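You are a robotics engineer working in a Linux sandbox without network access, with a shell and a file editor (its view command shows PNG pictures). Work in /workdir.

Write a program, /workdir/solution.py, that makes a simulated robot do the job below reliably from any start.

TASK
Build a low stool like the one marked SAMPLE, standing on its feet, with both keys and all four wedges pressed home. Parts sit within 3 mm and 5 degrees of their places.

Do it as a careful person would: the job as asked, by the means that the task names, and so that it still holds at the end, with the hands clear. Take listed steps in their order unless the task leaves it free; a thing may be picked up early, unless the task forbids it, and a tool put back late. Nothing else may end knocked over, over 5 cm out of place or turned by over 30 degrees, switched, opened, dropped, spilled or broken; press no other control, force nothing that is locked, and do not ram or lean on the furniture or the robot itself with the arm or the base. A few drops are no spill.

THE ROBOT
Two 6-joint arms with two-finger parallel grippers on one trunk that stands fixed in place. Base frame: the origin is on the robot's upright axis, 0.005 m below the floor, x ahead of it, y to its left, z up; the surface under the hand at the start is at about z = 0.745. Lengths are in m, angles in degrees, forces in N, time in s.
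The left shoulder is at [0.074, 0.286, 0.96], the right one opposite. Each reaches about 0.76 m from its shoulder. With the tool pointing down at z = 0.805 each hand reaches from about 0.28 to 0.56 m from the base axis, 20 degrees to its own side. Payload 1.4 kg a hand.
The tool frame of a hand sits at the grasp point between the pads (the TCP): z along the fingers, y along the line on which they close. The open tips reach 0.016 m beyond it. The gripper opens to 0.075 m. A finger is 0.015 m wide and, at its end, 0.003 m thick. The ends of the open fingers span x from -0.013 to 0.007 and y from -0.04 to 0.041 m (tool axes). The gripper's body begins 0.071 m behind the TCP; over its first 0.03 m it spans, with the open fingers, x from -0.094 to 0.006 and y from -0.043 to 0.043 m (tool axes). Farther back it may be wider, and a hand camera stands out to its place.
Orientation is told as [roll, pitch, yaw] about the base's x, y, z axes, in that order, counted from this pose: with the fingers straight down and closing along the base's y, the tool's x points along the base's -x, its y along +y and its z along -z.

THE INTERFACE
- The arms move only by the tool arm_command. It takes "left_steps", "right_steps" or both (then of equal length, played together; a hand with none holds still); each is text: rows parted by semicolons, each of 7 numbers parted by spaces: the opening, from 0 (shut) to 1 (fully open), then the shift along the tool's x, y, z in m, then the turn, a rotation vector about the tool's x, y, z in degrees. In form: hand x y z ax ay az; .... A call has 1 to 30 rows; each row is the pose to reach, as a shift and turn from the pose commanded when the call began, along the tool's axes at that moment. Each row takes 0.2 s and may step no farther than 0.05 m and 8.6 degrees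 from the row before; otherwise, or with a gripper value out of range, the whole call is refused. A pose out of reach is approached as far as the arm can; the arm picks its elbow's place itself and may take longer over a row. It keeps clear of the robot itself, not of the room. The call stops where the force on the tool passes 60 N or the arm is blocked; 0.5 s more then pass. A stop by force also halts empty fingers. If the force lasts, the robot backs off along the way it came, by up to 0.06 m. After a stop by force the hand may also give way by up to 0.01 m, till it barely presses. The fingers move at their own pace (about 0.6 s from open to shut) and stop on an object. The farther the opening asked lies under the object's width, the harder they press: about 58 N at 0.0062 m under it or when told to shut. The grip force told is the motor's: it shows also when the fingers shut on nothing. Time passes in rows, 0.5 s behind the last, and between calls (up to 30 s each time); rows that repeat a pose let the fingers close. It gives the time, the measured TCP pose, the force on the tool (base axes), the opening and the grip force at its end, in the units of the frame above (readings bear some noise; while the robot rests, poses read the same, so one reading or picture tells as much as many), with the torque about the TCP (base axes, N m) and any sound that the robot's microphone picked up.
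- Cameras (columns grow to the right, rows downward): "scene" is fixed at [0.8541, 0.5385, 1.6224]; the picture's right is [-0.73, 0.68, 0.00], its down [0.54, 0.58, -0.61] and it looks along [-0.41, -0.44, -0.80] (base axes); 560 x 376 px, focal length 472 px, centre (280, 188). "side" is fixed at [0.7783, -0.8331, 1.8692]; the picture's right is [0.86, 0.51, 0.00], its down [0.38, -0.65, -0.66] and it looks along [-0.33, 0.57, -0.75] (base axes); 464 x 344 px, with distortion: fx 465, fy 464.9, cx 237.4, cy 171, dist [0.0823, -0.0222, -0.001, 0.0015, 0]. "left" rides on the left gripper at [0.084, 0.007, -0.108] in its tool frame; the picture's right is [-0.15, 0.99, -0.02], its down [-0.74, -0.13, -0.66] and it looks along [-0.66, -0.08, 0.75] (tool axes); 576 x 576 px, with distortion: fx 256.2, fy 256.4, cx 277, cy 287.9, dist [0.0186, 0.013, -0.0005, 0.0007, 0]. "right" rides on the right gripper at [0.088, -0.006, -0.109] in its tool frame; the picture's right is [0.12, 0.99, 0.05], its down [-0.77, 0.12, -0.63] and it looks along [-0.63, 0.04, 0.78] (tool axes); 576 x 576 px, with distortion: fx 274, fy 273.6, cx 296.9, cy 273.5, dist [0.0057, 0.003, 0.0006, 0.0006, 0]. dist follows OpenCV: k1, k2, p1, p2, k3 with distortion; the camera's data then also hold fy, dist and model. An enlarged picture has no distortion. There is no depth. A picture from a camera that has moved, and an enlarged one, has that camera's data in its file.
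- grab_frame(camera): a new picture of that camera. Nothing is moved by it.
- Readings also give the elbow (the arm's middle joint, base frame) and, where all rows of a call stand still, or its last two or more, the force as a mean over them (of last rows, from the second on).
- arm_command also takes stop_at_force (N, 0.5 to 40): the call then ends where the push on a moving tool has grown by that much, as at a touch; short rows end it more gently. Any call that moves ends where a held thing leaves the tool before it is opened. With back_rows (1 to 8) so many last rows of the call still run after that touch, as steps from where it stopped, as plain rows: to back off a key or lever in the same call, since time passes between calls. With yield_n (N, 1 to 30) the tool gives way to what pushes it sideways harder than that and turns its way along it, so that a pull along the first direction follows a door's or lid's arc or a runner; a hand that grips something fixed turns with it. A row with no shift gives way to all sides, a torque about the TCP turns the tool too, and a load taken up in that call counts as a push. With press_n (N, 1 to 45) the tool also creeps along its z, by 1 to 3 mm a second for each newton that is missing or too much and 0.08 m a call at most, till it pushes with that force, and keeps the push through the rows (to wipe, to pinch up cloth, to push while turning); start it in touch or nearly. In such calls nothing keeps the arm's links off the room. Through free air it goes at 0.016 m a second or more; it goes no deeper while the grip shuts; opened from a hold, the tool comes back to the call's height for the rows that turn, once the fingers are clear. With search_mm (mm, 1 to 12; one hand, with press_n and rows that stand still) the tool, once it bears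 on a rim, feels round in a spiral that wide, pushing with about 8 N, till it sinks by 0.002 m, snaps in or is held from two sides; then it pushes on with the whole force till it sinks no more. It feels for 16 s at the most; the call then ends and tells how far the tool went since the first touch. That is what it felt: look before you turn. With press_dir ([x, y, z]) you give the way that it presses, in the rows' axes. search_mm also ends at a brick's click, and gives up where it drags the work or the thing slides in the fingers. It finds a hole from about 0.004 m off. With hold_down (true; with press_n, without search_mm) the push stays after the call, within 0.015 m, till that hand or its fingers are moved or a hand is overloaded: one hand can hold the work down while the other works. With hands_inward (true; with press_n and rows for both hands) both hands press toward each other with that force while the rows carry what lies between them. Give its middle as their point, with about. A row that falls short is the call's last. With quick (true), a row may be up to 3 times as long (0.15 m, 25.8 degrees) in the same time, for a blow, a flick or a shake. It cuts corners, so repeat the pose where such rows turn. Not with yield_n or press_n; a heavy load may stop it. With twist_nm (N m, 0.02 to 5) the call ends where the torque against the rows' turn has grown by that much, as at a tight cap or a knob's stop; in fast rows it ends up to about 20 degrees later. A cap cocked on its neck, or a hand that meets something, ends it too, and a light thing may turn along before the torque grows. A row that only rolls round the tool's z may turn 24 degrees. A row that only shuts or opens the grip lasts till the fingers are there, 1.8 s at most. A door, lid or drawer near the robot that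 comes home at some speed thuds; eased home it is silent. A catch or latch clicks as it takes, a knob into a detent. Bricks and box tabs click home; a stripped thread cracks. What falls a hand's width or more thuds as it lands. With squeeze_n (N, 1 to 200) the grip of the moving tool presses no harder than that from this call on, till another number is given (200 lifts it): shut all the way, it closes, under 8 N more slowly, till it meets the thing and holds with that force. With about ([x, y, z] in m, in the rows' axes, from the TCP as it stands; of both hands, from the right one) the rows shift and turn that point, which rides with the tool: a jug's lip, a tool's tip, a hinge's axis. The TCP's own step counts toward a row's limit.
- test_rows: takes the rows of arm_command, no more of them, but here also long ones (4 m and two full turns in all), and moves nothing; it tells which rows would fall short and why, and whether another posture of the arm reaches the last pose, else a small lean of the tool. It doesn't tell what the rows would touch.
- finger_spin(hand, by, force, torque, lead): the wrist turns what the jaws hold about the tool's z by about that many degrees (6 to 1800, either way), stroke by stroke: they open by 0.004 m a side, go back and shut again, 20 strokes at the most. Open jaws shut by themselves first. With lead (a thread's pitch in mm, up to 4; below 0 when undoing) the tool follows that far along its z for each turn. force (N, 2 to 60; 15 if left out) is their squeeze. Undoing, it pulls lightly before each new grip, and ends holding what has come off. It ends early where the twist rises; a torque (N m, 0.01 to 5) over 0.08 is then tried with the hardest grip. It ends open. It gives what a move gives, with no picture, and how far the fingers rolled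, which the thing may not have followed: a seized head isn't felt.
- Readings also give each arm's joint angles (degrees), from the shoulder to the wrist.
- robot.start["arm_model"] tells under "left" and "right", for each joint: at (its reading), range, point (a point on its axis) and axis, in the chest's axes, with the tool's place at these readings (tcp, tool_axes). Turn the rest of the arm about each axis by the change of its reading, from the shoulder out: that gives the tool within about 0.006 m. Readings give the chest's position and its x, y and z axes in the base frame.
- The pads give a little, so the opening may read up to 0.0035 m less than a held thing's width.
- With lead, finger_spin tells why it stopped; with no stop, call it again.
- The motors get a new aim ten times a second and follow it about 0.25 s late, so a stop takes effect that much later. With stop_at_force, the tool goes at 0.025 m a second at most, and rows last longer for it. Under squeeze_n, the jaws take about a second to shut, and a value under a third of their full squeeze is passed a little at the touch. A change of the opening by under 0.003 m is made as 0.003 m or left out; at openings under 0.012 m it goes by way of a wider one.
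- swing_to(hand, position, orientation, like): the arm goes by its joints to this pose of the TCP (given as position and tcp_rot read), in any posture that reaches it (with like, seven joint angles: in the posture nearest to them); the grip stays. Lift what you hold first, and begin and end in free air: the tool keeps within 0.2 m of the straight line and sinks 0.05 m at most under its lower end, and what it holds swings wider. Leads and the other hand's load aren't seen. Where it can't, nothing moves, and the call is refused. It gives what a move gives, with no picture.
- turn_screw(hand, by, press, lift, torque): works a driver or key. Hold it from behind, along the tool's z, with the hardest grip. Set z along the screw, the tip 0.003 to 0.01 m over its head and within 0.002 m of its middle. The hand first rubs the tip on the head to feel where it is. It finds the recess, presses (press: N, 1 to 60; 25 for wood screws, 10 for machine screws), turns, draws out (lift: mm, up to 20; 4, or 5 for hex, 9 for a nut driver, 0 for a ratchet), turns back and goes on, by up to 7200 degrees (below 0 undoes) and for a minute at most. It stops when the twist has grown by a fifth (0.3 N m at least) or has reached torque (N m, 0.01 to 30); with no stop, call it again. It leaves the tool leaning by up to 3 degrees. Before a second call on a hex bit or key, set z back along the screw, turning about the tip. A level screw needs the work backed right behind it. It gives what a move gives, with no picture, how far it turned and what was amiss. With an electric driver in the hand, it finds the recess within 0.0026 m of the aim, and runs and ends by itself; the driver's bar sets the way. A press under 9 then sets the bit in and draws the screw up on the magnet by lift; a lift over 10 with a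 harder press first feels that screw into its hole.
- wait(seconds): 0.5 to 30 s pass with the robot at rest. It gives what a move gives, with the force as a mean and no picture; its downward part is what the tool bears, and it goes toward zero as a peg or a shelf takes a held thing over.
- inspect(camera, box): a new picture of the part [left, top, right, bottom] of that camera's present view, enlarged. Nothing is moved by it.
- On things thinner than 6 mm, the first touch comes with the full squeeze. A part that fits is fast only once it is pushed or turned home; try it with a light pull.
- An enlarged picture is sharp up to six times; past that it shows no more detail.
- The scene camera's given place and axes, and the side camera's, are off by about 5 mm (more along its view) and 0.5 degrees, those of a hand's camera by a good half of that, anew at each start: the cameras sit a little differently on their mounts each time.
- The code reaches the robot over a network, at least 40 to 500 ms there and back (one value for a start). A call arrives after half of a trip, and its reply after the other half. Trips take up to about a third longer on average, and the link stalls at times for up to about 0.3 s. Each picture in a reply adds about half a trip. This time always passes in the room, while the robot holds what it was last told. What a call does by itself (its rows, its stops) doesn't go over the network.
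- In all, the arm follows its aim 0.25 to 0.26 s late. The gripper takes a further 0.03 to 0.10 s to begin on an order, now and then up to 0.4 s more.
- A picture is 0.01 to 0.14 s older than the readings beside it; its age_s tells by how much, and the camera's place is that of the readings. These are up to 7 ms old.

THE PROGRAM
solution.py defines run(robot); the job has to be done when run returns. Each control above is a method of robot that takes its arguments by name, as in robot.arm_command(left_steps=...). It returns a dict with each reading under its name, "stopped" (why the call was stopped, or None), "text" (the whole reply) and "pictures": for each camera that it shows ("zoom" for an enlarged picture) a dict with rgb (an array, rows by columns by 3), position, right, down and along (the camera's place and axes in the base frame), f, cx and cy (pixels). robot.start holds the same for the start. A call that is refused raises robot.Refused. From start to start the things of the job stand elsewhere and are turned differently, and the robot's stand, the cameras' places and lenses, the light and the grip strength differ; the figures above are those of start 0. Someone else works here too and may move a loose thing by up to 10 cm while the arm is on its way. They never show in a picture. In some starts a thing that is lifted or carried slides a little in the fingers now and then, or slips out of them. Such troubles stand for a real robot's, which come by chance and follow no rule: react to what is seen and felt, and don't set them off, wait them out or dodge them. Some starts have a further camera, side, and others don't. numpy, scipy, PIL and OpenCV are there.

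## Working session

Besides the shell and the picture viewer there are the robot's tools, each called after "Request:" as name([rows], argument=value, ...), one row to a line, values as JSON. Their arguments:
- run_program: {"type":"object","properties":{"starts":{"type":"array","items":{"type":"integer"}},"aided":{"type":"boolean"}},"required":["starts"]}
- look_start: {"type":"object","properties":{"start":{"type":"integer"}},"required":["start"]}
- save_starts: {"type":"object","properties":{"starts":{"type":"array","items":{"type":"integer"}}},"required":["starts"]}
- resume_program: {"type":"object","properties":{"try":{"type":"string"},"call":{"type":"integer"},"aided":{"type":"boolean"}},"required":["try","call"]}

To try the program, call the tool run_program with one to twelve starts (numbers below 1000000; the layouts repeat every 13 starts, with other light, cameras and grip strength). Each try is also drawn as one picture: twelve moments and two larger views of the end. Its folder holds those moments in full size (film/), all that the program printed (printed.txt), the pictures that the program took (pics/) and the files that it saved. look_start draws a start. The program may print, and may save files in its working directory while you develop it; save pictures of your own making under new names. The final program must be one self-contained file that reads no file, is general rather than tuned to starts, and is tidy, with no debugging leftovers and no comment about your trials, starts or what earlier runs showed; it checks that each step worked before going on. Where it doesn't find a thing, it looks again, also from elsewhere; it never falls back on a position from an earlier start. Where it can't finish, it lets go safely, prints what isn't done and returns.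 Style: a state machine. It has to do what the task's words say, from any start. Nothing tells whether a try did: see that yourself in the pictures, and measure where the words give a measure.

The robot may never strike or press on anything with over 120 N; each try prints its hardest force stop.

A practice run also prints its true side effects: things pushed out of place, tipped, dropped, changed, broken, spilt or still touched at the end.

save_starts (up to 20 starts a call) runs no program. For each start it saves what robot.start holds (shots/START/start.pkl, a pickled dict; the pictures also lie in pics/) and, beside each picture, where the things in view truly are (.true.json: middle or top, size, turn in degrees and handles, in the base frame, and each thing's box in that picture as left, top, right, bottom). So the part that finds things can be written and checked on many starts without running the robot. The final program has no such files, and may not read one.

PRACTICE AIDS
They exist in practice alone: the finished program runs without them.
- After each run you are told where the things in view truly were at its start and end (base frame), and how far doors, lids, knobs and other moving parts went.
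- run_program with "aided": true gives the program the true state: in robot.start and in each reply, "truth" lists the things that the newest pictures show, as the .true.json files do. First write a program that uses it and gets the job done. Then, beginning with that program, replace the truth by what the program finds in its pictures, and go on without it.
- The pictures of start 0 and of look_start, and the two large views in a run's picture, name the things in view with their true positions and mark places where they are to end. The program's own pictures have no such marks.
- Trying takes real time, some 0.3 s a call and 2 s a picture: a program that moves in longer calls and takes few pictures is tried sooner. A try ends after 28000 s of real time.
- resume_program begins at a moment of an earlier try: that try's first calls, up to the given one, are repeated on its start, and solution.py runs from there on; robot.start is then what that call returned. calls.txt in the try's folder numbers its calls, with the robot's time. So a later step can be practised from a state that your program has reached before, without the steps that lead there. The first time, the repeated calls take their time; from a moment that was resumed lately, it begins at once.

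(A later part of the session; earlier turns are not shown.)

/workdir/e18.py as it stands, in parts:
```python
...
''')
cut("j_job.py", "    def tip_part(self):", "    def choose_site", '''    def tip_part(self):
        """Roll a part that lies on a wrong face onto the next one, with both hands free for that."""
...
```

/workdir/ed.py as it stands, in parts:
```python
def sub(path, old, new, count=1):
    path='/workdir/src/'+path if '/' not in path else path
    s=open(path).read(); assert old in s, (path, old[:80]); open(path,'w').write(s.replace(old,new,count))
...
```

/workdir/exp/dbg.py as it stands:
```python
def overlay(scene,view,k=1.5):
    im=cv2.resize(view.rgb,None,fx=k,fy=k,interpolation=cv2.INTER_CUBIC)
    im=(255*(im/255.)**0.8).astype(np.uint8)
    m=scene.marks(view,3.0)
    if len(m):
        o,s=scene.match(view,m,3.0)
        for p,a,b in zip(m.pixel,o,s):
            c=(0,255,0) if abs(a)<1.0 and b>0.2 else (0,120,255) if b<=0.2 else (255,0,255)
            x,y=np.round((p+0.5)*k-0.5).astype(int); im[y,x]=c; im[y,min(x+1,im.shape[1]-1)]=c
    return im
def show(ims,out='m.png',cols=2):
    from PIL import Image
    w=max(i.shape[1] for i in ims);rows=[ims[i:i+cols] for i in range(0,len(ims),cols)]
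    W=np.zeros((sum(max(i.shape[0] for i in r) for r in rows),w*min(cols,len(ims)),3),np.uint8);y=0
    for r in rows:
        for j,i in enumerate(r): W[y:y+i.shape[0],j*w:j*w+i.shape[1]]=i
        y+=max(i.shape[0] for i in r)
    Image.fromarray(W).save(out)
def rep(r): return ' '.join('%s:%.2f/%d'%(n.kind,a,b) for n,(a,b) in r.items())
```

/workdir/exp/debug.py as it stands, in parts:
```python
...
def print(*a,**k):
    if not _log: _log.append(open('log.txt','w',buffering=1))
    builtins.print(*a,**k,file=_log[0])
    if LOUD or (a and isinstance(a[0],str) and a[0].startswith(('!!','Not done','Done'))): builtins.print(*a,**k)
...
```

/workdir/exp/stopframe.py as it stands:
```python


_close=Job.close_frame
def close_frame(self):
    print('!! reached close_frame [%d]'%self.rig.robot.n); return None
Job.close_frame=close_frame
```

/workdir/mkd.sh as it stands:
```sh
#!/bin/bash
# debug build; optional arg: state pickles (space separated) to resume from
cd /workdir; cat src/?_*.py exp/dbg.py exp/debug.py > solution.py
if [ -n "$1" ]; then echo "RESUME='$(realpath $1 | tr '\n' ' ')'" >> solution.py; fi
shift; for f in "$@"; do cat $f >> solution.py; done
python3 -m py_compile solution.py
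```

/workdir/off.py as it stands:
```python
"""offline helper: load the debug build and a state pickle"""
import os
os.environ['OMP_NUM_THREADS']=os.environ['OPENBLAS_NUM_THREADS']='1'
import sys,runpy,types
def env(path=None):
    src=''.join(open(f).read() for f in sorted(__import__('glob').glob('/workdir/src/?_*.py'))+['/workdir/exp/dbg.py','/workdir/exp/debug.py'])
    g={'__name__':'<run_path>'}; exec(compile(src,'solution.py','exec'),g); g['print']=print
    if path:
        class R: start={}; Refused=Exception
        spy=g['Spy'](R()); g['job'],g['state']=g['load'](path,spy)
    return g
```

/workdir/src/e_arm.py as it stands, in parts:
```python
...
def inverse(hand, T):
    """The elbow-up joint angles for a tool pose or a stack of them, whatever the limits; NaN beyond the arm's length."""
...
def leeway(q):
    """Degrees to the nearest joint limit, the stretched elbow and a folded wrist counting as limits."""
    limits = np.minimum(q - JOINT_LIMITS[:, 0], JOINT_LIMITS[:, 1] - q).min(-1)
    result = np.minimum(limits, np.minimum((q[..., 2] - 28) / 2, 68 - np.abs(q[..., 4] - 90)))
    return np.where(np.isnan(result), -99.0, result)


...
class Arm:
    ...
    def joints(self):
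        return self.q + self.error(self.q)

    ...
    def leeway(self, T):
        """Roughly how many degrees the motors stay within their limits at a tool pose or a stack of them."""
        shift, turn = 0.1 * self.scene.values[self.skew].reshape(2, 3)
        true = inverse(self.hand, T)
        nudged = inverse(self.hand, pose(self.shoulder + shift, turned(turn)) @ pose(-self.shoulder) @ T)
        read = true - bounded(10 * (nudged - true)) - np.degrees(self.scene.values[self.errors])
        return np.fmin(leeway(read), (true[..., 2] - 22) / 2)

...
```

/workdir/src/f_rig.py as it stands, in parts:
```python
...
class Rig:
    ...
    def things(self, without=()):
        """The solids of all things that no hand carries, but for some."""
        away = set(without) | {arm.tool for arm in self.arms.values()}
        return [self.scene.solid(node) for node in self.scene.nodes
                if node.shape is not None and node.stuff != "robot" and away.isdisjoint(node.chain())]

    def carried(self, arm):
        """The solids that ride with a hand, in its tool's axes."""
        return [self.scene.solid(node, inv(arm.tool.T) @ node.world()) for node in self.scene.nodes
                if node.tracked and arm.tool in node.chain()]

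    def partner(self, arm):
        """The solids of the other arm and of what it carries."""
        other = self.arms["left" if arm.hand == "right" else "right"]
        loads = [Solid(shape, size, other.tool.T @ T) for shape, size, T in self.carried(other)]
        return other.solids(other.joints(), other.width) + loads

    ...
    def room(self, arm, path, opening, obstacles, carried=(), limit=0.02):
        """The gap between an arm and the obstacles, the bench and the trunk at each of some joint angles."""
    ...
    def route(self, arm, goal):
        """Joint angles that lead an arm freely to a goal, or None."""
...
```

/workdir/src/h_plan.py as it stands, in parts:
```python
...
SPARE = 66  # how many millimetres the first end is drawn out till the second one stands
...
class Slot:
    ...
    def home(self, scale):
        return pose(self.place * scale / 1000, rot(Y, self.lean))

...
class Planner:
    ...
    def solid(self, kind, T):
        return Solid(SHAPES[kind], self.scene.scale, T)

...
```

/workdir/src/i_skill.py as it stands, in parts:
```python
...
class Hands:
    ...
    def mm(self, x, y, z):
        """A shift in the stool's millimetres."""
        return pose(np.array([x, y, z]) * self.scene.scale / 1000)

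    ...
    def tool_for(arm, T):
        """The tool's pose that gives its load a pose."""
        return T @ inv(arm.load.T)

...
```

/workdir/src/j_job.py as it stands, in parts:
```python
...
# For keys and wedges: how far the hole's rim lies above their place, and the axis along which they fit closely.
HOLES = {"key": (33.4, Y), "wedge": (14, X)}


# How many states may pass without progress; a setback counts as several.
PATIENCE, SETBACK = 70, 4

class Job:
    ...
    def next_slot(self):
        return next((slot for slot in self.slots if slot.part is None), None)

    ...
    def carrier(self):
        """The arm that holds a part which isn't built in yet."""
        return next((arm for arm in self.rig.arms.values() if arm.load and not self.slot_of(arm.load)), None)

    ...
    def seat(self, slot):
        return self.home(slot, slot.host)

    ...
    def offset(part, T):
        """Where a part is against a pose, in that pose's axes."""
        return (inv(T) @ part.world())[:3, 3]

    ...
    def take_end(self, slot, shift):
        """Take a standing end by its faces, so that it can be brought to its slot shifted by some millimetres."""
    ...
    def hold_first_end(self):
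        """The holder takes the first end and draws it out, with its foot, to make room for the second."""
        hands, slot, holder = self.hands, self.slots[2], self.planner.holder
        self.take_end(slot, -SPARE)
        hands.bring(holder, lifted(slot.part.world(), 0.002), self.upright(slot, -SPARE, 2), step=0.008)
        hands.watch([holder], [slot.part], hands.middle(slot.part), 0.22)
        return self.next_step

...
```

View /workdir/runs/065_start37/film.png

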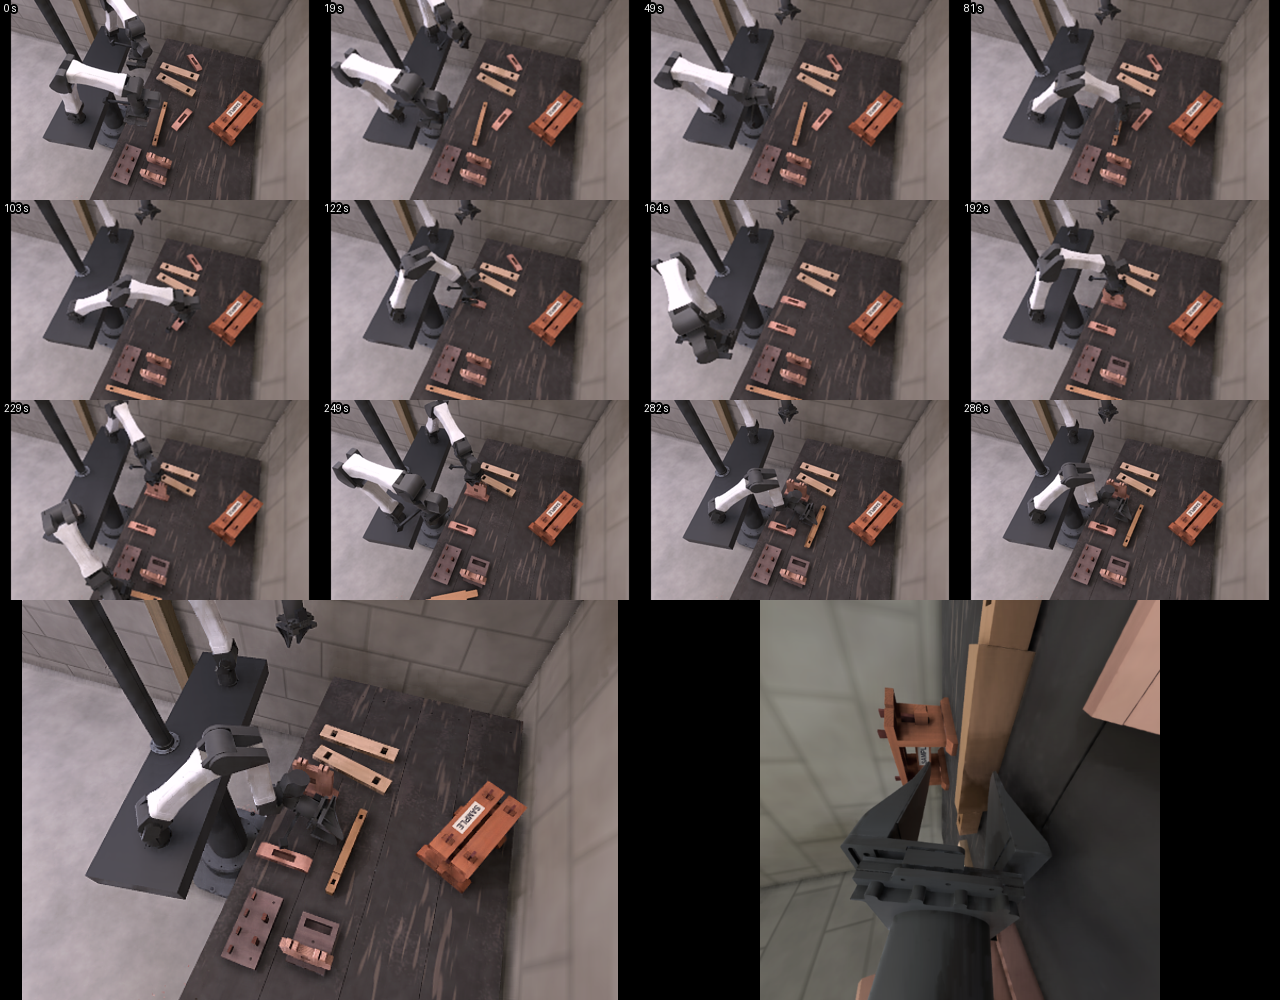

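```bash
cd /workdir && cut -c1-200 runs/064_start56/log.txt; sed -n 355,392p runs/059_start56/log.txt | cut -c1-160
```

```text
STATE next_step call 444 real 154 cpu 3 scale 0.947 floor 741.6
  look 129 [446] cs     low: stretcher:0.07/72 end:0.33/40
   MOVED stretcher in bench 0.07->0.46/72 [-91.7  -0.  -49.6] [ 0.  21.2 -0. ] shoved
  look 130 [446] cs stretcher 0.46/75 e[  5.9  15.6 -10.3] z0.0 t0    low: end:0.34/39
STATE tip_part call 446 real 156 cpu 4 scale 0.947 floor 741.3
  look 131 [450] L end 0.81/103 e[ 0.2  1.2 -0.9] z6.0 t0  l:chi3/1.0mm   low: stretcher:0.18/35
  tip options 0 []
  tip options 0 []
  tip options 0 []
Setback in tip_part: the stretcher can't be turned over
!! [450] the stretcher can't be turned over ['tip_part'] []
Not done; not built in: stretcher, end, key, key, board, board, wedge, wedge, wedge, wedge; not in its place: foot, foot, end.
STATE tip_part call 411 real 745 cpu 100 scale 0.947 floor 741.6
  tip options 0 []
  tip options 35 [11.  12.2 12.4 12.4 13.1]
 PLAN stretcher right at [23.7  4.7 20.8] close z tilt 0 to [621.6 144.8 752.3] -162
  look 121 [413] R stretcher 0.95/108 e[-0.2  1.1 -1. ] z0.0 t90  r:chi4/1.4mm   low: 
  look 122 [415] R stretcher 1.00/168 e[-0.3  1.1 -1. ] z0.0 t90  r:chi1/0.5mm   low: 
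  look 123 [422] R stretcher 1.00/150 e[-0.2  1.5 -1.3] z36.0 t90  r:chi2/1.5mm   low: 
  look 124 [424] R stretcher 0.99/128 e[ 0.1  1.6 -1.4] z40.0 t155  r:chi2/1.5mm   low: 
  look 125 [429] R stretcher 0.08/116 e[  6.9 -28.1   8.5] z0.0 t90  r:chi1/1.1mm   low: foot:0.00/17
Setback in tip_part: the stretcher isn't where it should be
!! [429] the stretcher isn't where it should be ['tip_part', 'move', 'watch'] ['end']
STATE recover call 429 real 776 cpu 103 scale 0.947 floor 741.7
  look 126 [434] Lcs end 0.90/242 e[ 0.2  1.  -0.3] z7.0 t2  l:chi1/0.2mm   low: stretcher:0.05/98 foot:0.16/46
!! lost stretcher [437]
STATE next_step call 437 real 789 cpu 105 scale 0.947 floor 741.7
  look 127 [439] cs     low: foot:0.49/10
STATE search call 439 real 790 cpu 105 scale 0.947 floor 741.7
  look 128 [444] csLR   l:chi0/0.1mm r:chi1/0.4mm   low: foot:0.37/82
    stretcher 0.97 [619.4 152.3] -160 rest 1 best 0.84
    stretcher 0.97 [615.8 165.4] 20 rest 0 best 0.84
    stretcher 0.97 [605.  191.4] 20 rest 1 best 0.84
    stretcher 0.9 [638.3 176.6] 20 rest 0 best 0.84
    stretcher 0.88 [599.  154.1] 20 rest 0 best 0.84
    stretcher 0.82 [640.6 215.1] 20 rest 1 best 0.84
    stretcher 0.81 [655. 176.] -160 rest 1 best 0.84
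    stretcher 0.74 [572.  140.4] -160 rest 1 best 0.84
    stretcher 0.73 [557.6 179.5] 20 rest 1 best 0.84
  spots [[614.9 173.7 753. ]
 [497.4 568.8 741.6]]
!! found stretcher moved 15 turned 90 up [  0. 100.   0.] low -0 [444]
STATE next_step call 444 real 800 cpu 107 scale 0.947 floor 741.6
  look 129 [446] cs     low: foot:0.39/40
STATE tip_part call 446 real 804 cpu 108 scale 0.947 floor 741.6
  tip options 0 []
  tip options 0 []
  tip options 0 []
  look 130 [450] L end 0.83/95 e[ 0.2  1.  -0.5] z6.0 t0  l:chi3/0.8mm   low: foot:0.24/40
Not done; not built in: stretcher, end, key, key, board, board, wedge, wedge, wedge, wedge; not in its place: foot, foot, end.
```

```bash
cd /workdir && ./mkd.sh "runs/046_start3/state_168.pkl runs/046_start6/state_090.pkl runs/046_start8/state_214.pkl" exp/stopframe.py
```

```text
(no output)
```

Request:
resume_program(try="046_start3", call=168, aided=true)

```text
start 3: the program ran to its end; ended at 526 s after 203 calls; force stops 0; side effects: st end0 is still touched; st end1 is still touched; picture: runs/066_start3/film.png
truly, at the start (base frame, m): stool stretcher middle [0.446, 0.048, 0.755], turned -151.0 degrees; stool end middle [0.485, -0.203, 0.808], turned -94.0 degrees; stool foot middle [0.546, 0.198, 0.745], turned -137.0 degrees; seat board middle [0.441, 0.336, 0.743], turned -4.0 degrees; tusk key middle [0.352, -0.223, 0.768], turned -94.0 degrees; stool end middle [0.48, -0.279, 0.808], turned -94.0 degrees; stool foot middle [0.512, 0.515, 0.745], turned 66.0 degrees; seat board middle [0.441, 0.434, 0.743], turned 174.0 degrees; tusk key middle [0.349, -0.281, 0.768], turned -94.0 degrees; tenon wedge middle [0.303, -0.175, 0.759], turned -94.0 degrees; tenon wedge middle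 [0.3, -0.221, 0.759], turned -94.0 degrees; tenon wedge middle [0.297, -0.267, 0.759], turned -94.0 degrees; tenon wedge middle [0.294, -0.312, 0.759], turned -94.0 degrees
truly, at the end (base frame, m): stool stretcher middle [0.349, 0.063, 0.811], turned -90.0 degrees; stool end middle [0.35, 0.155, 0.813], turned -91.0 degrees; stool foot middle [0.348, -0.07, 0.745], turned -90.0 degrees; seat board middle [0.441, 0.336, 0.743], turned -4.0 degrees; tusk key middle [0.353, -0.224, 0.768], turned -94.0 degrees; stool end middle [0.348, -0.07, 0.812], turned -90.0 degrees; stool foot middle [0.35, 0.153, 0.745], turned 89.0 degrees; seat board middle [0.441, 0.434, 0.743], turned 174.0 degrees; tusk key middle [0.349, -0.281, 0.768], turned -93.0 degrees; tenon wedge middle [0.303, -0.175, 0.759], turned -94.0 degrees; tenon wedge middle [0.3, -0.221, 0.759], turned -94.0 degrees; tenon wedge middle [0.297, -0.267, 0.759], turned -94.0 degrees; tenon wedge middle [0.294, -0.312, 0.759], turned -94.0 degrees; sample stool middle [0.774, 0.16, 0.817], turned -111.0 degrees
!! found stretcher moved 108 turned 97 up [  -0. -100.   -0.] low -0 [173]
!! reached close_frame [371]
```

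Request:
resume_program(try="046_start6", call=90, aided=true)

```text
start 6: the program ran to its end; ended at 386 s after 180 calls; force stops 0; side effects: st end0 is still touched; st end1 is still touched; picture: runs/067_start6/film.png
truly, at the start (base frame, m): stool stretcher middle [0.457, -0.335, 0.76], turned -17.0 degrees; stool end middle [0.434, -0.446, 0.814], turned -102.0 degrees; stool foot middle [0.495, -0.199, 0.75], turned 16.0 degrees; seat board middle [0.472, 0.014, 0.747], turned -7.0 degrees; tusk key middle [0.3, -0.449, 0.773], turned -102.0 degrees; stool end middle [0.419, -0.522, 0.814], turned -102.0 degrees; stool foot middle [0.532, 0.315, 0.75], turned 1.0 degrees; seat board middle [0.57, 0.122, 0.747], turned -11.0 degrees; tusk key middle [0.289, -0.505, 0.773], turned -102.0 degrees; tenon wedge middle [0.257, -0.393, 0.764], turned -102.0 degrees; tenon wedge middle [0.248, -0.439, 0.764], turned -102.0 degrees; tenon wedge middle [0.239, -0.484, 0.764], turned -102.0 degrees; tenon wedge middle [0.229, -0.53, 0.764], turned -102.0 degrees
truly, at the end (base frame, m): stool stretcher middle [0.362, -0.069, 0.817], turned 80.0 degrees; stool end middle [0.379, 0.022, 0.82], turned -100.0 degrees; stool foot middle [0.34, -0.194, 0.75], turned -100.0 degrees; seat board middle [0.475, -0.621, 0.747], turned -11.0 degrees; tusk key middle [0.3, -0.449, 0.773], turned -102.0 degrees; stool end middle [0.34, -0.194, 0.818], turned -100.0 degrees; stool foot middle [0.378, 0.021, 0.75], turned 80.0 degrees; seat board middle [0.57, 0.122, 0.747], turned -10.0 degrees; tusk key middle [0.289, -0.505, 0.773], turned -102.0 degrees; tenon wedge middle [0.257, -0.393, 0.764], turned -102.0 degrees; tenon wedge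 middle [0.248, -0.439, 0.764], turned -102.0 degrees; tenon wedge middle [0.239, -0.484, 0.764], turned -102.0 degrees; tenon wedge middle [0.229, -0.53, 0.764], turned -102.0 degrees; sample stool middle [0.698, -0.145, 0.823], turned -161.0 degrees
!! found foot moved 13 turned 97 up [100.   0.   0.] low 0 [95]
!! reached close_frame [270]
```

Request:
resume_program(try="046_start8", call=214, aided=true)

```text
start 8: the program ran to its end; ended at 773 s after 230 calls; force stops 0; side effects: none; picture: runs/068_start8/film.png
truly, at the start (base frame, m): stool stretcher middle [0.503, 0.099, 0.756], turned 1.0 degrees; stool end middle [0.613, -0.252, 0.808], turned -86.0 degrees; stool foot middle [0.543, -0.023, 0.747], turned -147.0 degrees; seat board middle [0.621, 0.526, 0.744], turned -153.0 degrees; tusk key middle [0.484, -0.29, 0.769], turned -86.0 degrees; stool end middle [0.618, -0.327, 0.808], turned -86.0 degrees; stool foot middle [0.437, 0.168, 0.747], turned 99.0 degrees; seat board middle [0.496, 0.314, 0.744], turned -145.0 degrees; tusk key middle [0.487, -0.346, 0.769], turned -86.0 degrees; tenon wedge middle [0.429, -0.25, 0.76], turned -86.0 degrees; tenon wedge middle [0.432, -0.295, 0.76], turned -86.0 degrees; tenon wedge middle [0.435, -0.339, 0.76], turned -86.0 degrees; tenon wedge middle [0.439, -0.384, 0.76], turned -86.0 degrees
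truly, at the end (base frame, m): stool stretcher middle [0.45, 0.008, 0.792], turned 94.0 degrees; stool end middle [0.443, 0.116, 0.812], turned -88.0 degrees; stool foot middle [0.443, 0.124, 0.748], turned -88.0 degrees; seat board middle [0.621, 0.526, 0.744], turned -153.0 degrees; tusk key middle [0.484, -0.29, 0.769], turned -86.0 degrees; stool end middle [0.665, -0.079, 0.745], turned -30.0 degrees; stool foot middle [0.441, -0.118, 0.747], turned 90.0 degrees; seat board middle [0.496, 0.314, 0.744], turned -145.0 degrees; tusk key middle [0.487, -0.346, 0.769], turned -86.0 degrees; tenon wedge middle [0.429, -0.25, 0.76], turned -86.0 degrees; tenon wedge middle [0.432, -0.295, 0.76], turned -86.0 degrees; tenon wedge middle [0.435, -0.339, 0.76], turned -86.0 degrees; tenon wedge middle [0.439, -0.384, 0.76], turned -86.0 degrees
!! found end moved 119 turned 95 up [  -0. -100.   -0.] low -0 [219]
!! [244] the end isn't where it should be ['tip_part', 'move', 'watch'] []
!! lost end [248]
!! found end moved 18 turned 9 up [-100.   -0.    0.] low -0 [255]
!! [298] the left hand bears on something ['shift_part', 'move', 'fetch'] []
!! [376] no free way for the right arm ['set_end', 'carry', 'go'] ['end', 'end']
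!! [388] no free way for the right arm ['set_end', 'carry', 'go'] ['end', 'end']
!! [400] no free way for the right arm ['set_end', 'carry', 'go'] ['end', 'end']
!! lost end [430]
!! lost stretcher [432]
Not done; not found: stretcher, end; not built in: end, key, key, board, board, wedge, wedge, wedge, wedge; not in its place: foot, end, stretcher.
```

```bash
cd /workdir && grep -v "^    \|^ \[" runs/068_start8/log.txt | cut -c1-170 | grep -v "cs     low: $" | head -130
```

```text
STATE search call 214 real 274 cpu 4 scale 0.936 floor 735.8
  look 66 [219] csLR   l:chi1/0.5mm r:chi1/0.5mm   low: 
  spots [[ 677.8 -180.   794.8]
!! found end moved 119 turned 95 up [  -0. -100.   -0.] low -0 [219]
STATE next_step call 219 real 284 cpu 7 scale 0.936 floor 735.8
STATE tip_part call 221 real 288 cpu 7 scale 0.936 floor 735.8
   MOVED end in foot 0.11->0.63/78 [ 2.9 -1.4  2.5] [-0.3  1.9  0.7] shoved
  look 68 [225] L end 0.63/77 e[-1.5 -1.   0.6] z7.0 t8  l:chi1/0.7mm   low: foot:0.49/51
  tip options 118 [6.8 7.6 7.7 7.9 8. ]
 PLAN end right at [ 0.  48.7 14. ] close x tilt 44 to [635.  177.6 765.8] 157
  look 69 [228] R end 0.90/124 e[-0.3 -0.1  0.7] z0.0 t90  r:chi3/2.0mm   low: 
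  look 70 [230] R end 0.89/131 e[-0.2  0.   0.7] z0.0 t90  r:chi4/1.2mm   low: 
  look 71 [234] R end 0.91/120 e[-0.2  0.3  1. ] z35.0 t91  r:chi1/1.3mm   low: 
  look 72 [237] R end 0.92/106 e[ 0.7 -1.7  1.3] z37.0 t90  r:chi4/2.7mm   low: stretcher:0.00/10 foot:0.52/36
   >> [242] right hand out of reach, approached as far as the arm can: row 1 (row 1: the arm is stretched; short by 0.0 m and 3.0 degrees)
   MOVED end in bench 0.20->0.40/88 [0. 0. 0.] [0. 0. 0.] shoved
  look 73 [244] R end 0.40/97 e[-10.8  -0.4   0.1] z0.0 t90  r:chi1/0.5mm   low: end:0.14/11
Setback in tip_part: the end isn't where it should be
!! [244] the end isn't where it should be ['tip_part', 'move', 'watch'] []
STATE recover call 244 real 335 cpu 10 scale 0.936 floor 735.8
!! lost end [248]
STATE next_step call 248 real 339 cpu 10 scale 0.936 floor 735.8
STATE search call 250 real 341 cpu 11 scale 0.936 floor 735.7
  look 75 [255] csLR   l:chi1/0.6mm r:chi1/0.4mm   low: 
  spots [[ 684.7  210.9  735.7]
!! found end moved 18 turned 9 up [-100.   -0.    0.] low -0 [255]
STATE next_step call 255 real 350 cpu 14 scale 0.936 floor 735.7
  look 76 [257] cs     low: stretcher:0.53/38
STATE hold_first_end call 257 real 353 cpu 14 scale 0.936 floor 735.7
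 PLAN end left at [ 0.   0.  84.2] close x tilt 8 to [440.  120.7 758.1] -90
  look 77 [259] L end 0.74/63 e[-0.4 -0.9 -0.2] z7.0 t8  l:chi1/0.8mm   low: 
   MOVED end in foot 0.69->0.77/73 [-0.5 -0.3  0.2] [ 0.   0.2 -0.2] shoved
  look 78 [261] L end 0.77/73 e[-0.8 -0.6  0.1] z7.0 t8  l:chi1/0.4mm   low: 
  look 79 [268] LRcs end 0.88/295 e[-0.4  0.   0. ] z6.0 t1  l:chi0/0.2mm r:chi1/0.3mm   low: 
STATE next_step call 268 real 371 cpu 18 scale 0.936 floor 735.7
STATE level_stretcher call 270 real 375 cpu 18 scale 0.936 floor 735.7
   MOVED stretcher in end 0.78->0.97/512 [ 6.9 -0.1 -0.2] [-0.1  0.  -0.2] shoved
  look 81 [279] LLRcs stretcher 0.97/518 e[-0.   0.5  0.4] z55.0 t0  l:chi1/0.8mm r:chi0/0.1mm   low: 
   tip miss [ 2.8 -6.2  0.2]
  look 82 [285] LLRcs stretcher 0.97/517 e[0.1 0.4 0.7] z54.0 t0  l:chi1/0.8mm r:chi0/0.1mm   low: 
   tip miss [-1.  -0.4 -1.8]
STATE next_step call 285 real 399 cpu 21 scale 0.936 floor 735.6
STATE fetch_part call 287 real 401 cpu 21 scale 0.936 floor 735.6
STATE shift_part call 287 real 401 cpu 21 scale 0.936 floor 735.6
   MOVED end in foot 0.14->0.72/65 [ 3.4 -1.5  2.5] [-0.2  1.7  0.4] shoved
  look 84 [291] L end 0.72/69 e[-0.4 -1.3  0.3] z7.0 t7  l:chi1/0.8mm   low: foot:0.53/37
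STATE shift_part call 291 real 413 cpu 22 scale 0.936 floor 735.6
 PLAN end left at [ -2.6 -31.8 113.3] close y tilt -50 to [737.6  24.6 745. ] -178
  look 85 [293] L end 0.88/109 e[ 0.  -0.1  0. ] z0.0 t90  l:chi8/2.8mm   low: foot:0.18/39
  look 86 [295] L end 0.79/88 e[-0.  -0.1  0. ] z0.0 t90  l:chi3/0.7mm   low: foot:0.06/39
Setback in shift_part: the left hand bears on something
!! [298] the left hand bears on something ['shift_part', 'move', 'fetch'] []
STATE recover call 298 real 425 cpu 24 scale 0.936 floor 735.7
STATE next_step call 303 real 432 cpu 24 scale 0.936 floor 735.7
  look 87 [305] cs     low: end:0.50/58
STATE hold_first_end call 305 real 433 cpu 24 scale 0.936 floor 735.6
 PLAN end left at [ 0.   0.  84.2] close x tilt 8 to [440.  120.7 758.1] -90
  look 88 [307] L end 0.81/63 e[ 0.1 -1.2 -0.1] z7.0 t7  l:chi2/1.1mm   low: end:0.54/48
  look 89 [309] L end 0.80/71 e[ 0.1 -1.2 -0.1] z7.0 t7  l:chi2/0.6mm   low: end:0.46/47
  look 90 [316] LRcs end 0.87/287 e[-0.3  0.7 -0.1] z6.0 t1  l:chi1/0.5mm r:chi1/0.2mm   low: end:0.36/150
STATE next_step call 316 real 452 cpu 28 scale 0.936 floor 735.6
STATE level_stretcher call 318 real 456 cpu 28 scale 0.936 floor 735.6
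   MOVED stretcher in end 0.68->0.97/525 [3.7 0.4 0.7] [-0.1 -1.  -0.3] shoved
  look 92 [325] LLRcs stretcher 0.97/527 e[ 0.2  0.5 -0.1] z54.0 t0  l:chi0/0.4mm r:chi1/0.3mm   low: end:0.42/107
   tip miss [ 0.5 -5.3 -1.1]
STATE next_step call 325 real 467 cpu 30 scale 0.936 floor 735.6
  look 93 [327] cs     low: end:0.52/58
STATE fetch_part call 327 real 470 cpu 30 scale 0.936 floor 735.6
STATE shift_part call 327 real 470 cpu 30 scale 0.936 floor 735.6
   MOVED end in foot 0.09->0.73/66 [ 0.1 -0.2  2. ] [-0.2  2.   0.5] shoved
  look 94 [331] L end 0.73/69 e[-1.1 -1.1  0. ] z7.0 t7  l:chi1/0.7mm   low: foot:0.38/39
STATE shift_part call 331 real 484 cpu 31 scale 0.936 floor 735.6
 PLAN end left at [ -2.8 -35.3  45.9] close y tilt -50 to [674.7 176.4 744.9] -134
  look 95 [333] L end 0.91/187 e[ 0.4 -0.3 -0. ] z0.0 t90  l:chi4/2.2mm   low: 
  look 96 [335] L end 0.92/196 e[ 0.4 -0.3 -0. ] z0.0 t90  l:chi2/0.8mm   low: 
  look 97 [342] L end 0.89/151 e[ 0.3 -0.5  0.7] z30.0 t88  l:chi4/2.0mm   low: 
  look 98 [344] L end 0.91/148 e[ 0.4 -0.5  0.4] z35.0 t89  l:chi4/2.0mm   low: foot:0.35/37 end:0.00/42
  look 99 [350] L end 0.93/203 e[ 0.1 -0.3  0.6] z0.0 t90  l:chi5/1.6mm   low: foot:0.38/8
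STATE next_step call 350 real 519 cpu 36 scale 0.936 floor 736.2
  look 100 [352] cs     low: stretcher:0.43/40 foot:0.51/22
STATE hold_first_end call 352 real 520 cpu 36 scale 0.936 floor 736.1
 PLAN end left at [ 0.   0.  84.2] close x tilt 8 to [440.  120.7 758.6] -90
  look 101 [354] L end 0.84/58 e[-0.7 -1.   0.3] z7.0 t7  l:chi2/0.7mm   low: 
  look 102 [356] L end 0.81/64 e[-0.7 -1.   0.2] z7.0 t7  l:chi1/0.3mm   low: 
  look 103 [364] LRcs end 0.89/288 e[-0.5  0.6  0.2] z6.0 t1  l:chi1/0.3mm r:chi1/0.2mm   low: 
STATE next_step call 364 real 540 cpu 40 scale 0.936 floor 736.0
STATE fetch_part call 366 real 544 cpu 40 scale 0.936 floor 736.0
 PLAN end right at [  2.6 -31.8 113.3] close y tilt -44 to [ 441.1 -116.9  758.5] -90
  look 105 [368] R end 0.90/125 e[ 0.1 -0.3  0.4] z0.0 t90  r:chi3/1.6mm   low: 
  look 106 [370] R end 0.92/114 e[ 0.1 -0.4  0.5] z0.0 t90  r:chi2/1.2mm   low: 
  look 107 [374] R end 0.91/97 e[ 0.1 -0.7  0.9] z33.0 t89  r:chi2/1.6mm   low: 
STATE next_step call 374 real 565 cpu 42 scale 0.936 floor 736.2
STATE set_end call 376 real 568 cpu 42 scale 0.936 floor 736.2
Setback in set_end: no free way for the right arm
!! [376] no free way for the right arm ['set_end', 'carry', 'go'] ['end', 'end']
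STATE recover call 376 real 568 cpu 42 scale 0.936 floor 736.2
  look 109 [381] Lcs end 0.92/122 e[ 0.1 -0.4  0.5] z6.0 t1  l:chi2/0.8mm   low: 
  look 110 [386] Rcs end 0.93/245 e[ 0.4 -0.8  1. ] z25.0 t88  r:chi6/1.8mm   low: 
STATE next_step call 386 real 589 cpu 45 scale 0.936 floor 736.1
STATE set_end call 388 real 592 cpu 45 scale 0.936 floor 736.1
Setback in set_end: no free way for the right arm
!! [388] no free way for the right arm ['set_end', 'carry', 'go'] ['end', 'end']
STATE recover call 388 real 592 cpu 45 scale 0.936 floor 736.1
  look 112 [393] Lcs end 0.92/114 e[ 0.1 -0.4  0.4] z6.0 t1  l:chi1/0.4mm   low: 
  look 113 [398] Rcs end 0.92/255 e[ 0.2 -0.4  1.2] z7.0 t85  r:chi2/1.1mm   low: 
STATE next_step call 398 real 612 cpu 48 scale 0.936 floor 736.1
STATE set_end call 400 real 616 cpu 49 scale 0.936 floor 736.1
Setback in set_end: no free way for the right arm
!! [400] no free way for the right arm ['set_end', 'carry', 'go'] ['end', 'end']
STATE recover call 400 real 616 cpu 49 scale 0.936 floor 736.1
  look 115 [405] Lcs end 0.92/105 e[ 0.1 -0.3  0.4] z6.0 t1  l:chi1/0.4mm   low: 
  look 116 [410] Rcs end 0.93/254 e[ 0.1 -0.4  1.2] z-1.0 t85  r:chi1/0.6mm   low: 
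STATE next_step call 410 real 635 cpu 51 scale 0.936 floor 736.1
STATE park call 412 real 638 cpu 52 scale 0.936 floor 736.1
!! lost end [430]
STATE next_step call 430 real 697 cpu 53 scale 0.936 floor 736.1
  look 118 [432] cs     low: stretcher:0.23/22
  look 119 [432] cs     low: stretcher:0.23/22
!! lost stretcher [432]
   MOVED end in left tool 0.51->0.80/91 [-0.7 -1.6 -0.2] [-0.8  0.6  0.5] shoved
  look 120 [436] Ls end 0.80/95 e[-0.  -0.7  0.7] z6.0 t2  l:chi4/1.2mm   low: foot:0.44/55
  look 121 [442] L end 0.14/82 e[-0.2  8.7 -1.2] z7.0 t7  l:chi1/0.9mm   low: 
Setback in letting go: the end isn't where it should be
Not done; not found: stretcher, end; not built in: end, key, key, board, board, wedge, wedge, wedge, wedge; not in its place: foot, end, stretcher.
```

View /workdir/runs/068_start8/film.png

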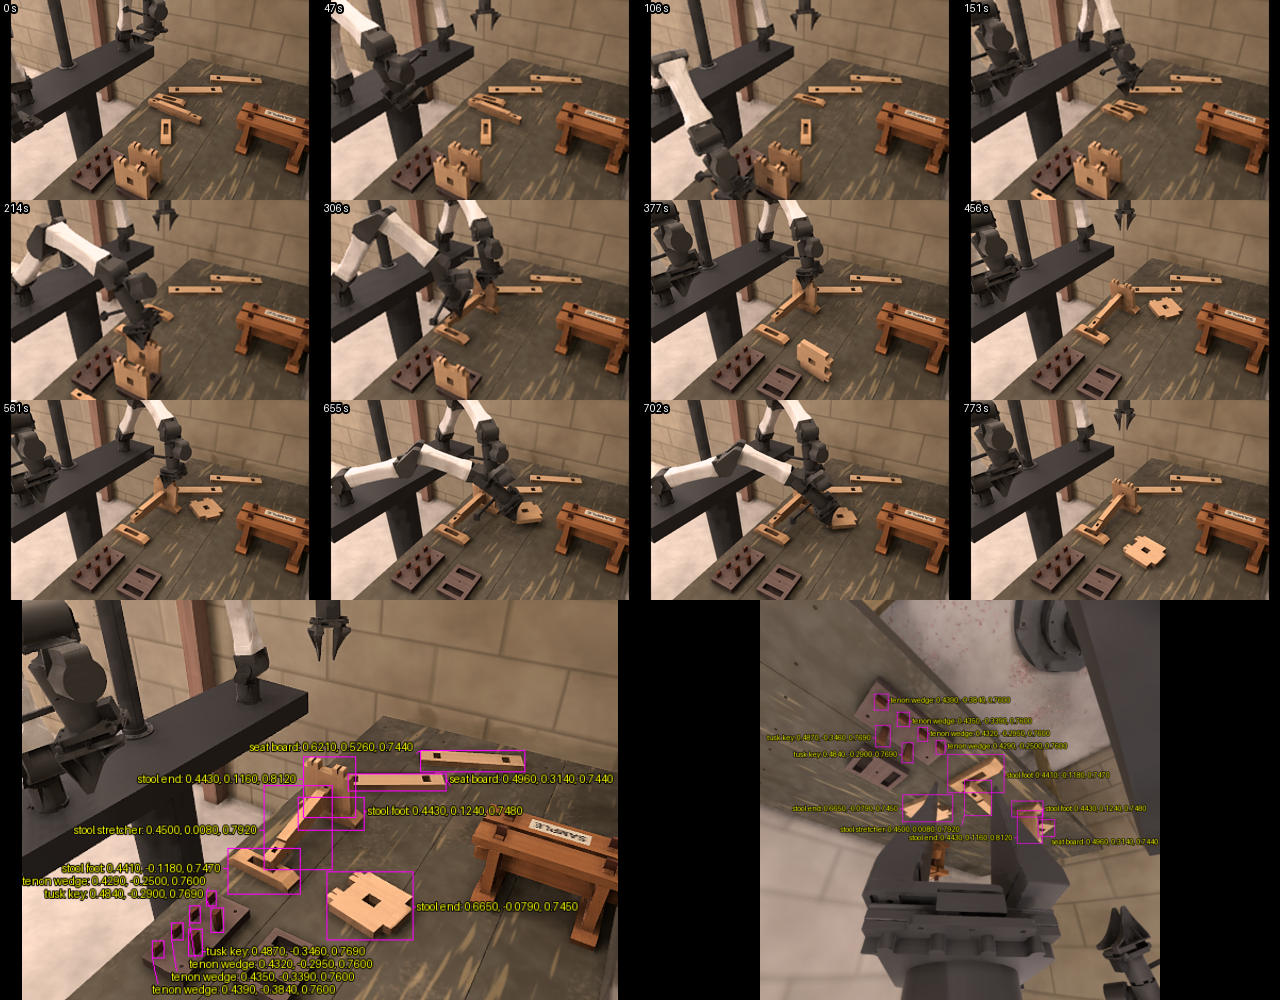

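```bash
cd /workdir && cat > t67.py <<'EOF'
import off,numpy as np,sys,time
for p in sys.argv[1:]:
    g=off.env('runs/%s/state_%s.pkl'%tuple(p.split('/'))); globals().update({k:v for k,v in g.items() if not k.startswith('__')})
    job=g['job']; rig=job.rig; pl=job.planner; hands=job.hands
    arm=job.carrier(); slot=job.next_slot()
    T=hands.tool_for(arm,job.seat(slot)@hands.mm(0,0,38))
    q=inverse(arm.hand,T); print('q0',arm.joints(),'q1',q,'leeway',arm.leeway(T))
    for name,obs in (('things',rig.things()),('partner',rig.partner(arm))):
        print(name,rig.room(arm,[arm.joints(),q],arm.gripped,obs,rig.carried(arm),0.03)*1000,rig.room(arm,[arm.joints(),q],arm.gripped,obs,(),0.03)*1000)
    for n in rig.scene.nodes:
        if n.shape is not None and n.stuff!='robot' and n is not arm.load:
            r=rig.room(arm,[arm.joints(),q],arm.gripped,[rig.scene.solid(n)],rig.carried(arm),0.03)*1000
            if r.min()<20: print(n.kind,r)
    print(job.offset(job.slots[3].part,job.home(job.slots[3]))*1000,job.offset(job.slots[1].part,job.home(job.slots[1]))*1000, job.slots[3].part.T[:3,3]*1000/job.scene.scale)
    t=time.time(); print(rig.route(arm,q) is not None,time.time()-t)
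EOF
python3 t67.py 068_start8/374
```

```text
q0 [ 31.5  75.1  35.7  25.4  79.6 -10.3] q1 [  3.9  23.9 109.5  43.3  46.3  95.1] leeway 21.95370560615028
things [30.  18.7] [30. 30.]
partner [ 5.2 -6.6] [ 5.2 30. ]
stretcher [28.8 -6.6]
foot [30.  18.7]
[-49.1   1.   -5.3] [-1.8  1.1  0. ] [109.8   1.1  27.9]
False 0.0042438507080078125
```

```bash
cd /workdir && python3 - <<'EOF'
from ed import *
sub('j_job.py','''        self.take_end(slot, -SPARE)
''','''        self.take_end(slot, -SPARE)
        self.levelled = False
''')
sub('j_job.py','''HOLES = {"key": (33.4, Y), "wedge": (14, X)}


# How many states may pass without progress; a setback counts as several.
PATIENCE, SETBACK = 70, 4''','''HOLES = {"key": (33.4, Y), "wedge": (14, X)}
# How many states may pass without progress; a setback counts as several.
PATIENCE, SETBACK = 140, 5''')
EOF
for b in 039 043 047 059; do for d in runs/${b}_*; do grep -h "^!! \(\[\|found\)" $d/log.txt | sed -e 's/the commanded pose.*\[\x27/[/' -e "s/^!!/$(basename $d)/" | cut -c1-150; done; done; grep Setback runs/057_*/printed.txt | cut -c1-150
```

```text
039_start0 [75] stopped in row 5 (left hand): the held thing left the tool; [foot']
039_start0 found foot moved 1 turned 1 up [  0.   0. 100.] low -0 [88]
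039_start10 [68] the foot isn't where it should be ['clear_site', 'move', 'fetch'] []
039_start10 found foot moved 68 turned 1 up [  0.   0. 100.] low -0 [79]
039_start11 [52] the foot isn't where it should be ['clear_site', 'move', 'fetch'] []
039_start11 found foot moved 64 turned 1 up [ -0.  -0. 100.] low -0 [63]
039_start11 [735] the wedge doesn't go into its hole ['start_pin'] ['wedge']
039_start12 [404] the key doesn't go home ['drive_pin'] []
039_start12 [412] the key doesn't go home ['drive_pin'] []
039_start12 [420] the key doesn't go home ['drive_pin'] []
039_start12 [428] the key doesn't go home ['drive_pin'] []
039_start12 [436] the key doesn't go home ['drive_pin'] []
039_start12 [444] the key doesn't go home ['drive_pin'] []
039_start12 [452] the key doesn't go home ['drive_pin'] []
039_start12 [461] the key doesn't go home ['drive_pin'] []
039_start12 [469] the key doesn't go home ['drive_pin'] []
039_start12 [478] the key doesn't go home ['drive_pin'] []
039_start2 [409] the key doesn't go home ['drive_pin'] []
039_start2 [418] the key doesn't go home ['drive_pin'] []
039_start2 [427] the key doesn't go home ['drive_pin'] []
039_start2 [436] the key doesn't go home ['drive_pin'] []
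039_start2 [445] the key doesn't go home ['drive_pin'] []
039_start2 [454] the key doesn't go home ['drive_pin'] []
039_start2 [463] the key doesn't go home ['drive_pin'] []
039_start2 [472] the key doesn't go home ['drive_pin'] []
039_start2 [481] the key doesn't go home ['drive_pin'] []
039_start2 [490] the key doesn't go home ['drive_pin'] []
039_start4 [56] stopped in row 5 (left hand): the held thing left the tool; [foot']
039_start4 found foot moved 5 turned 3 up [ -0.   0. 100.] low -0 [69]
039_start4 [73] the foot isn't where it should be ['clear_site', 'move', 'fetch'] []
039_start4 found foot moved 89 turned 2 up [ -0.   0. 100.] low -0 [84]
039_start4 [167] the end doesn't go into its foot ['set_end'] ['end']
039_start4 [213] the end doesn't go into its foot ['set_end'] ['end']
039_start4 [259] the end doesn't go into its foot ['set_end'] ['end']
039_start4 found end moved 2 turned 1 up [  0.   0. 100.] low 0 [309]
039_start4 [356] the end doesn't go into its foot ['set_end'] ['end']
039_start4 [402] the end doesn't go into its foot ['set_end'] ['end']
039_start4 [448] the end doesn't go into its foot ['set_end'] ['end']
039_start4 found end moved 1 turned 2 up [ -0.  -0. 100.] low 0 [497]
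039_start4 [545] the end doesn't go into its foot ['set_end'] ['end']
039_start4 [591] the end doesn't go into its foot ['set_end'] ['end']
039_start7 [93] stopped in row 6 (right hand): the held thing left the tool; [foot']
039_start7 found foot moved 12 turned 6 up [ -0.  -0. 100.] low -0 [106]
039_start7 [446] the key doesn't go home ['drive_pin'] []
039_start7 [455] the key doesn't go home ['drive_pin'] []
039_start7 [464] the key doesn't go home ['drive_pin'] []
039_start7 [473] the key doesn't go home ['drive_pin'] []
039_start7 [482] the key doesn't go home ['drive_pin'] []
039_start7 [491] the key doesn't go home ['drive_pin'] []
039_start7 [500] the key doesn't go home ['drive_pin'] []
039_start7 [509] the key doesn't go home ['drive_pin'] []
039_start7 [518] the key doesn't go home ['drive_pin'] []
039_start7 [527] the key doesn't go home ['drive_pin'] []
039_start9 [76] stopped in row 6 (left hand): the held thing left the tool; [foot']
039_start9 found foot moved 19 turned 8 up [  0.  -0. 100.] low -0 [89]
039_start9 [292] the key isn't where it should be ['start_pin', 'watch'] ['key']
039_start9 [309] the stretcher isn't where it should be ['start_pin', 'carry', 'examine'] ['key']
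043_start15 [251] no key can be brought to its place ['shift_part'] []
043_start15 [258] no key can be brought to its place ['shift_part'] []
043_start15 [264] no key can be brought to its place ['shift_part'] []
043_start15 [270] no key can be brought to its place ['shift_part'] []
043_start15 [276] no key can be brought to its place ['shift_part'] []
043_start15 [282] no key can be brought to its place ['shift_part'] []
043_start15 [288] no key can be brought to its place ['shift_part'] []
043_start15 [294] no key can be brought to its place ['shift_part'] []
043_start15 [300] no key can be brought to its place ['shift_part'] []
043_start18 [534] the board isn't where it should be ['fetch_part', 'fetch', 'take'] []
043_start18 found board moved 82 turned 3 up [  0.   0. 100.] low -0 [545]
043_start21 [34] the stretcher isn't where it should be ['clear_site', 'move', 'fetch'] []
043_start21 found stretcher moved 96 turned 0 up [  0.   0. 100.] low -0 [46]
047_start28 [34] the stretcher isn't where it should be ['clear_site', 'move', 'fetch'] []
047_start28 found stretcher moved 61 turned 0 up [  0.   0. 100.] low -0 [45]
047_start28 [94] stopped in row 13 (left hand): the held thing left the tool; [foot']
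047_start28 found foot moved 8 turned 16 up [ -0.   0. 100.] low -0 [107]
047_start29 [34] the stretcher isn't where it should be ['clear_site', 'move', 'fetch'] []
047_start29 found stretcher moved 90 turned 1 up [  0.   0. 100.] low -0 [46]
047_start31 [71] the foot isn't where it should be ['clear_site', 'move', 'fetch'] []
047_start31 found foot moved 54 turned 1 up [  0.  -0. 100.] low -0 [82]
047_start33 [618] the wedge isn't where it should be ['start_pin', 'leave_pin', 'examine'] []
047_start33 found wedge moved 1 turned 0 up [  0.1   0.1 100. ] low 137 [644]
047_start35 [427] the end isn't where it should be ['lay_board', 'carry', 'examine'] ['board']
047_start37 [142] stopped in row 5 (right hand): the held thing left the tool; [end', 'stretcher']
047_start37 found stretcher moved 59 turned 93 up [  0.  100.   -0.8] low -0 [175]
047_start37 [181] no stretcher can be brought to its place ['shift_part'] []
047_start37 [206] no stretcher can be brought to its place ['shift_part'] []
047_start37 [230] no stretcher can be brought to its place ['shift_part'] []
047_start37 [254] no stretcher can be brought to its place ['shift_part'] []
047_start37 [278] no stretcher can be brought to its place ['shift_part'] []
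047_start37 [302] no stretcher can be brought to its place ['shift_part'] []
059_start44 [78] stopped in row 16 (right hand): the held thing left the tool; [foot']
059_start44 found foot moved 5 turned 2 up [  0.   0. 100.] low -0 [91]
059_start52 [72] the foot isn't where it should be ['clear_site', 'move', 'fetch'] []
059_start52 found foot moved 74 turned 0 up [ -0.  -0. 100.] low -0 [83]
059_start52 [113] the end isn't where it should be ['fetch_part', 'fetch', 'examine'] ['end']
059_start53 [758] stopped in row 6 (right hand): the held thing left the tool; [wedge']
059_start53 found wedge moved 19 turned 86 up [ 0.5 99.7  7.2] low 21 [789]
059_start53 [864] the wedge isn't where it should be ['start_pin', 'leave_pin', 'examine'] []
059_start53 found wedge moved 11 turned 4 up [  0.7   0.1 100. ] low 132 [893]
059_start54 [78] stopped in row 6 (left hand): the held thing left the tool; [foot']
059_start54 found foot moved 3 turned 2 up [ -0.  -0. 100.] low -0 [91]
059_start54 [806] stopped in row 10 (left hand): the held thing left the tool; [board']
059_start54 found board moved 64 turned 11 up [  0.   0. 100.] low -0 [819]
059_start56 [52] the board isn't where it should be ['clear_site', 'move', 'fetch'] []
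059_start56 found board moved 76 turned 0 up [ -0.   0. 100.] low -0 [63]
059_start56 [108] stopped in row 4 (left hand): the held thing left the tool; [foot']
059_start56 found foot moved 52 turned 91 up [-100.    0.   -0.] low -0 [121]
059_start56 [217] stopped in row 5 (right hand): the held thing left the tool; [end', 'stretcher']
059_start56 found stretcher moved 39 turned 90 up [  -0. -100.   -0.] low -0 [233]
059_start56 [252] the stretcher isn't where it should be ['tip_part', 'move', 'watch'] ['end']
059_start56 found stretcher moved 16 turned 90 up [ -0. 100.  -0.] low -0 [267]
059_start56 [276] stopped in row 6 (right hand): the held thing left the tool; [end', 'stretcher']
059_start56 found stretcher moved 4 turned 0 up [  0. 100.  -0.] low -0 [292]
059_start56 [310] the stretcher isn't where it should be ['tip_part', 'move', 'watch'] ['end']
059_start56 found stretcher moved 16 turned 90 up [  0. 100.  -0.] low -0 [323]
059_start56 [343] the stretcher isn't where it should be ['tip_part', 'move', 'watch'] ['end']
059_start56 found stretcher moved 19 turned 90 up [  0. 100.  -0.] low -0 [356]
059_start56 [375] the stretcher isn't where it should be ['tip_part', 'move', 'watch'] ['end']
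059_start56 found stretcher moved 58 turned 90 up [  -0. -100.    0.] low -0 [390]
059_start56 [429] the stretcher isn't where it should be ['tip_part', 'move', 'watch'] ['end']
059_start56 found stretcher moved 15 turned 90 up [  0. 100.   0.] low -0 [444]
059_start57 [34] the stretcher isn't where it should be ['clear_site', 'move', 'fetch'] []
059_start57 found stretcher moved 93 turned 1 up [  0.   0. 100.] low -0 [46]
059_start57 [738] the wedge isn't where it should be ['fetch_part', 'fetch', 'take'] []
059_start57 found wedge moved 5 turned 2 up [  0.2   0.4 100. ] low 8 [767]
runs/057_start39/printed.txt:Setback in fetch_part: stopped in row 6 (left hand): the held thing left the tool; the commanded pose is now the measured
runs/057_start39/printed.txt:Setback in fetch_part: the board isn't where it should be
runs/057_start39/printed.txt:Setback in lay_board: stopped in row 7 (right hand): the held thing left the tool; the commanded pose is now the measured
runs/057_start40/printed.txt:Setback in set_end: the end doesn't go into its foot
runs/057_start43/printed.txt:Setback in fetch_part: stopped in row 6 (left hand): the held thing left the tool; the commanded pose is now the measured
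runs/057_start44/printed.txt:Setback in start_pin: the stretcher isn't where it should be
runs/057_start48/printed.txt:Setback in fetch_part: stopped in row 6 (left hand): the held thing left the tool; the commanded pose is now the measured
```

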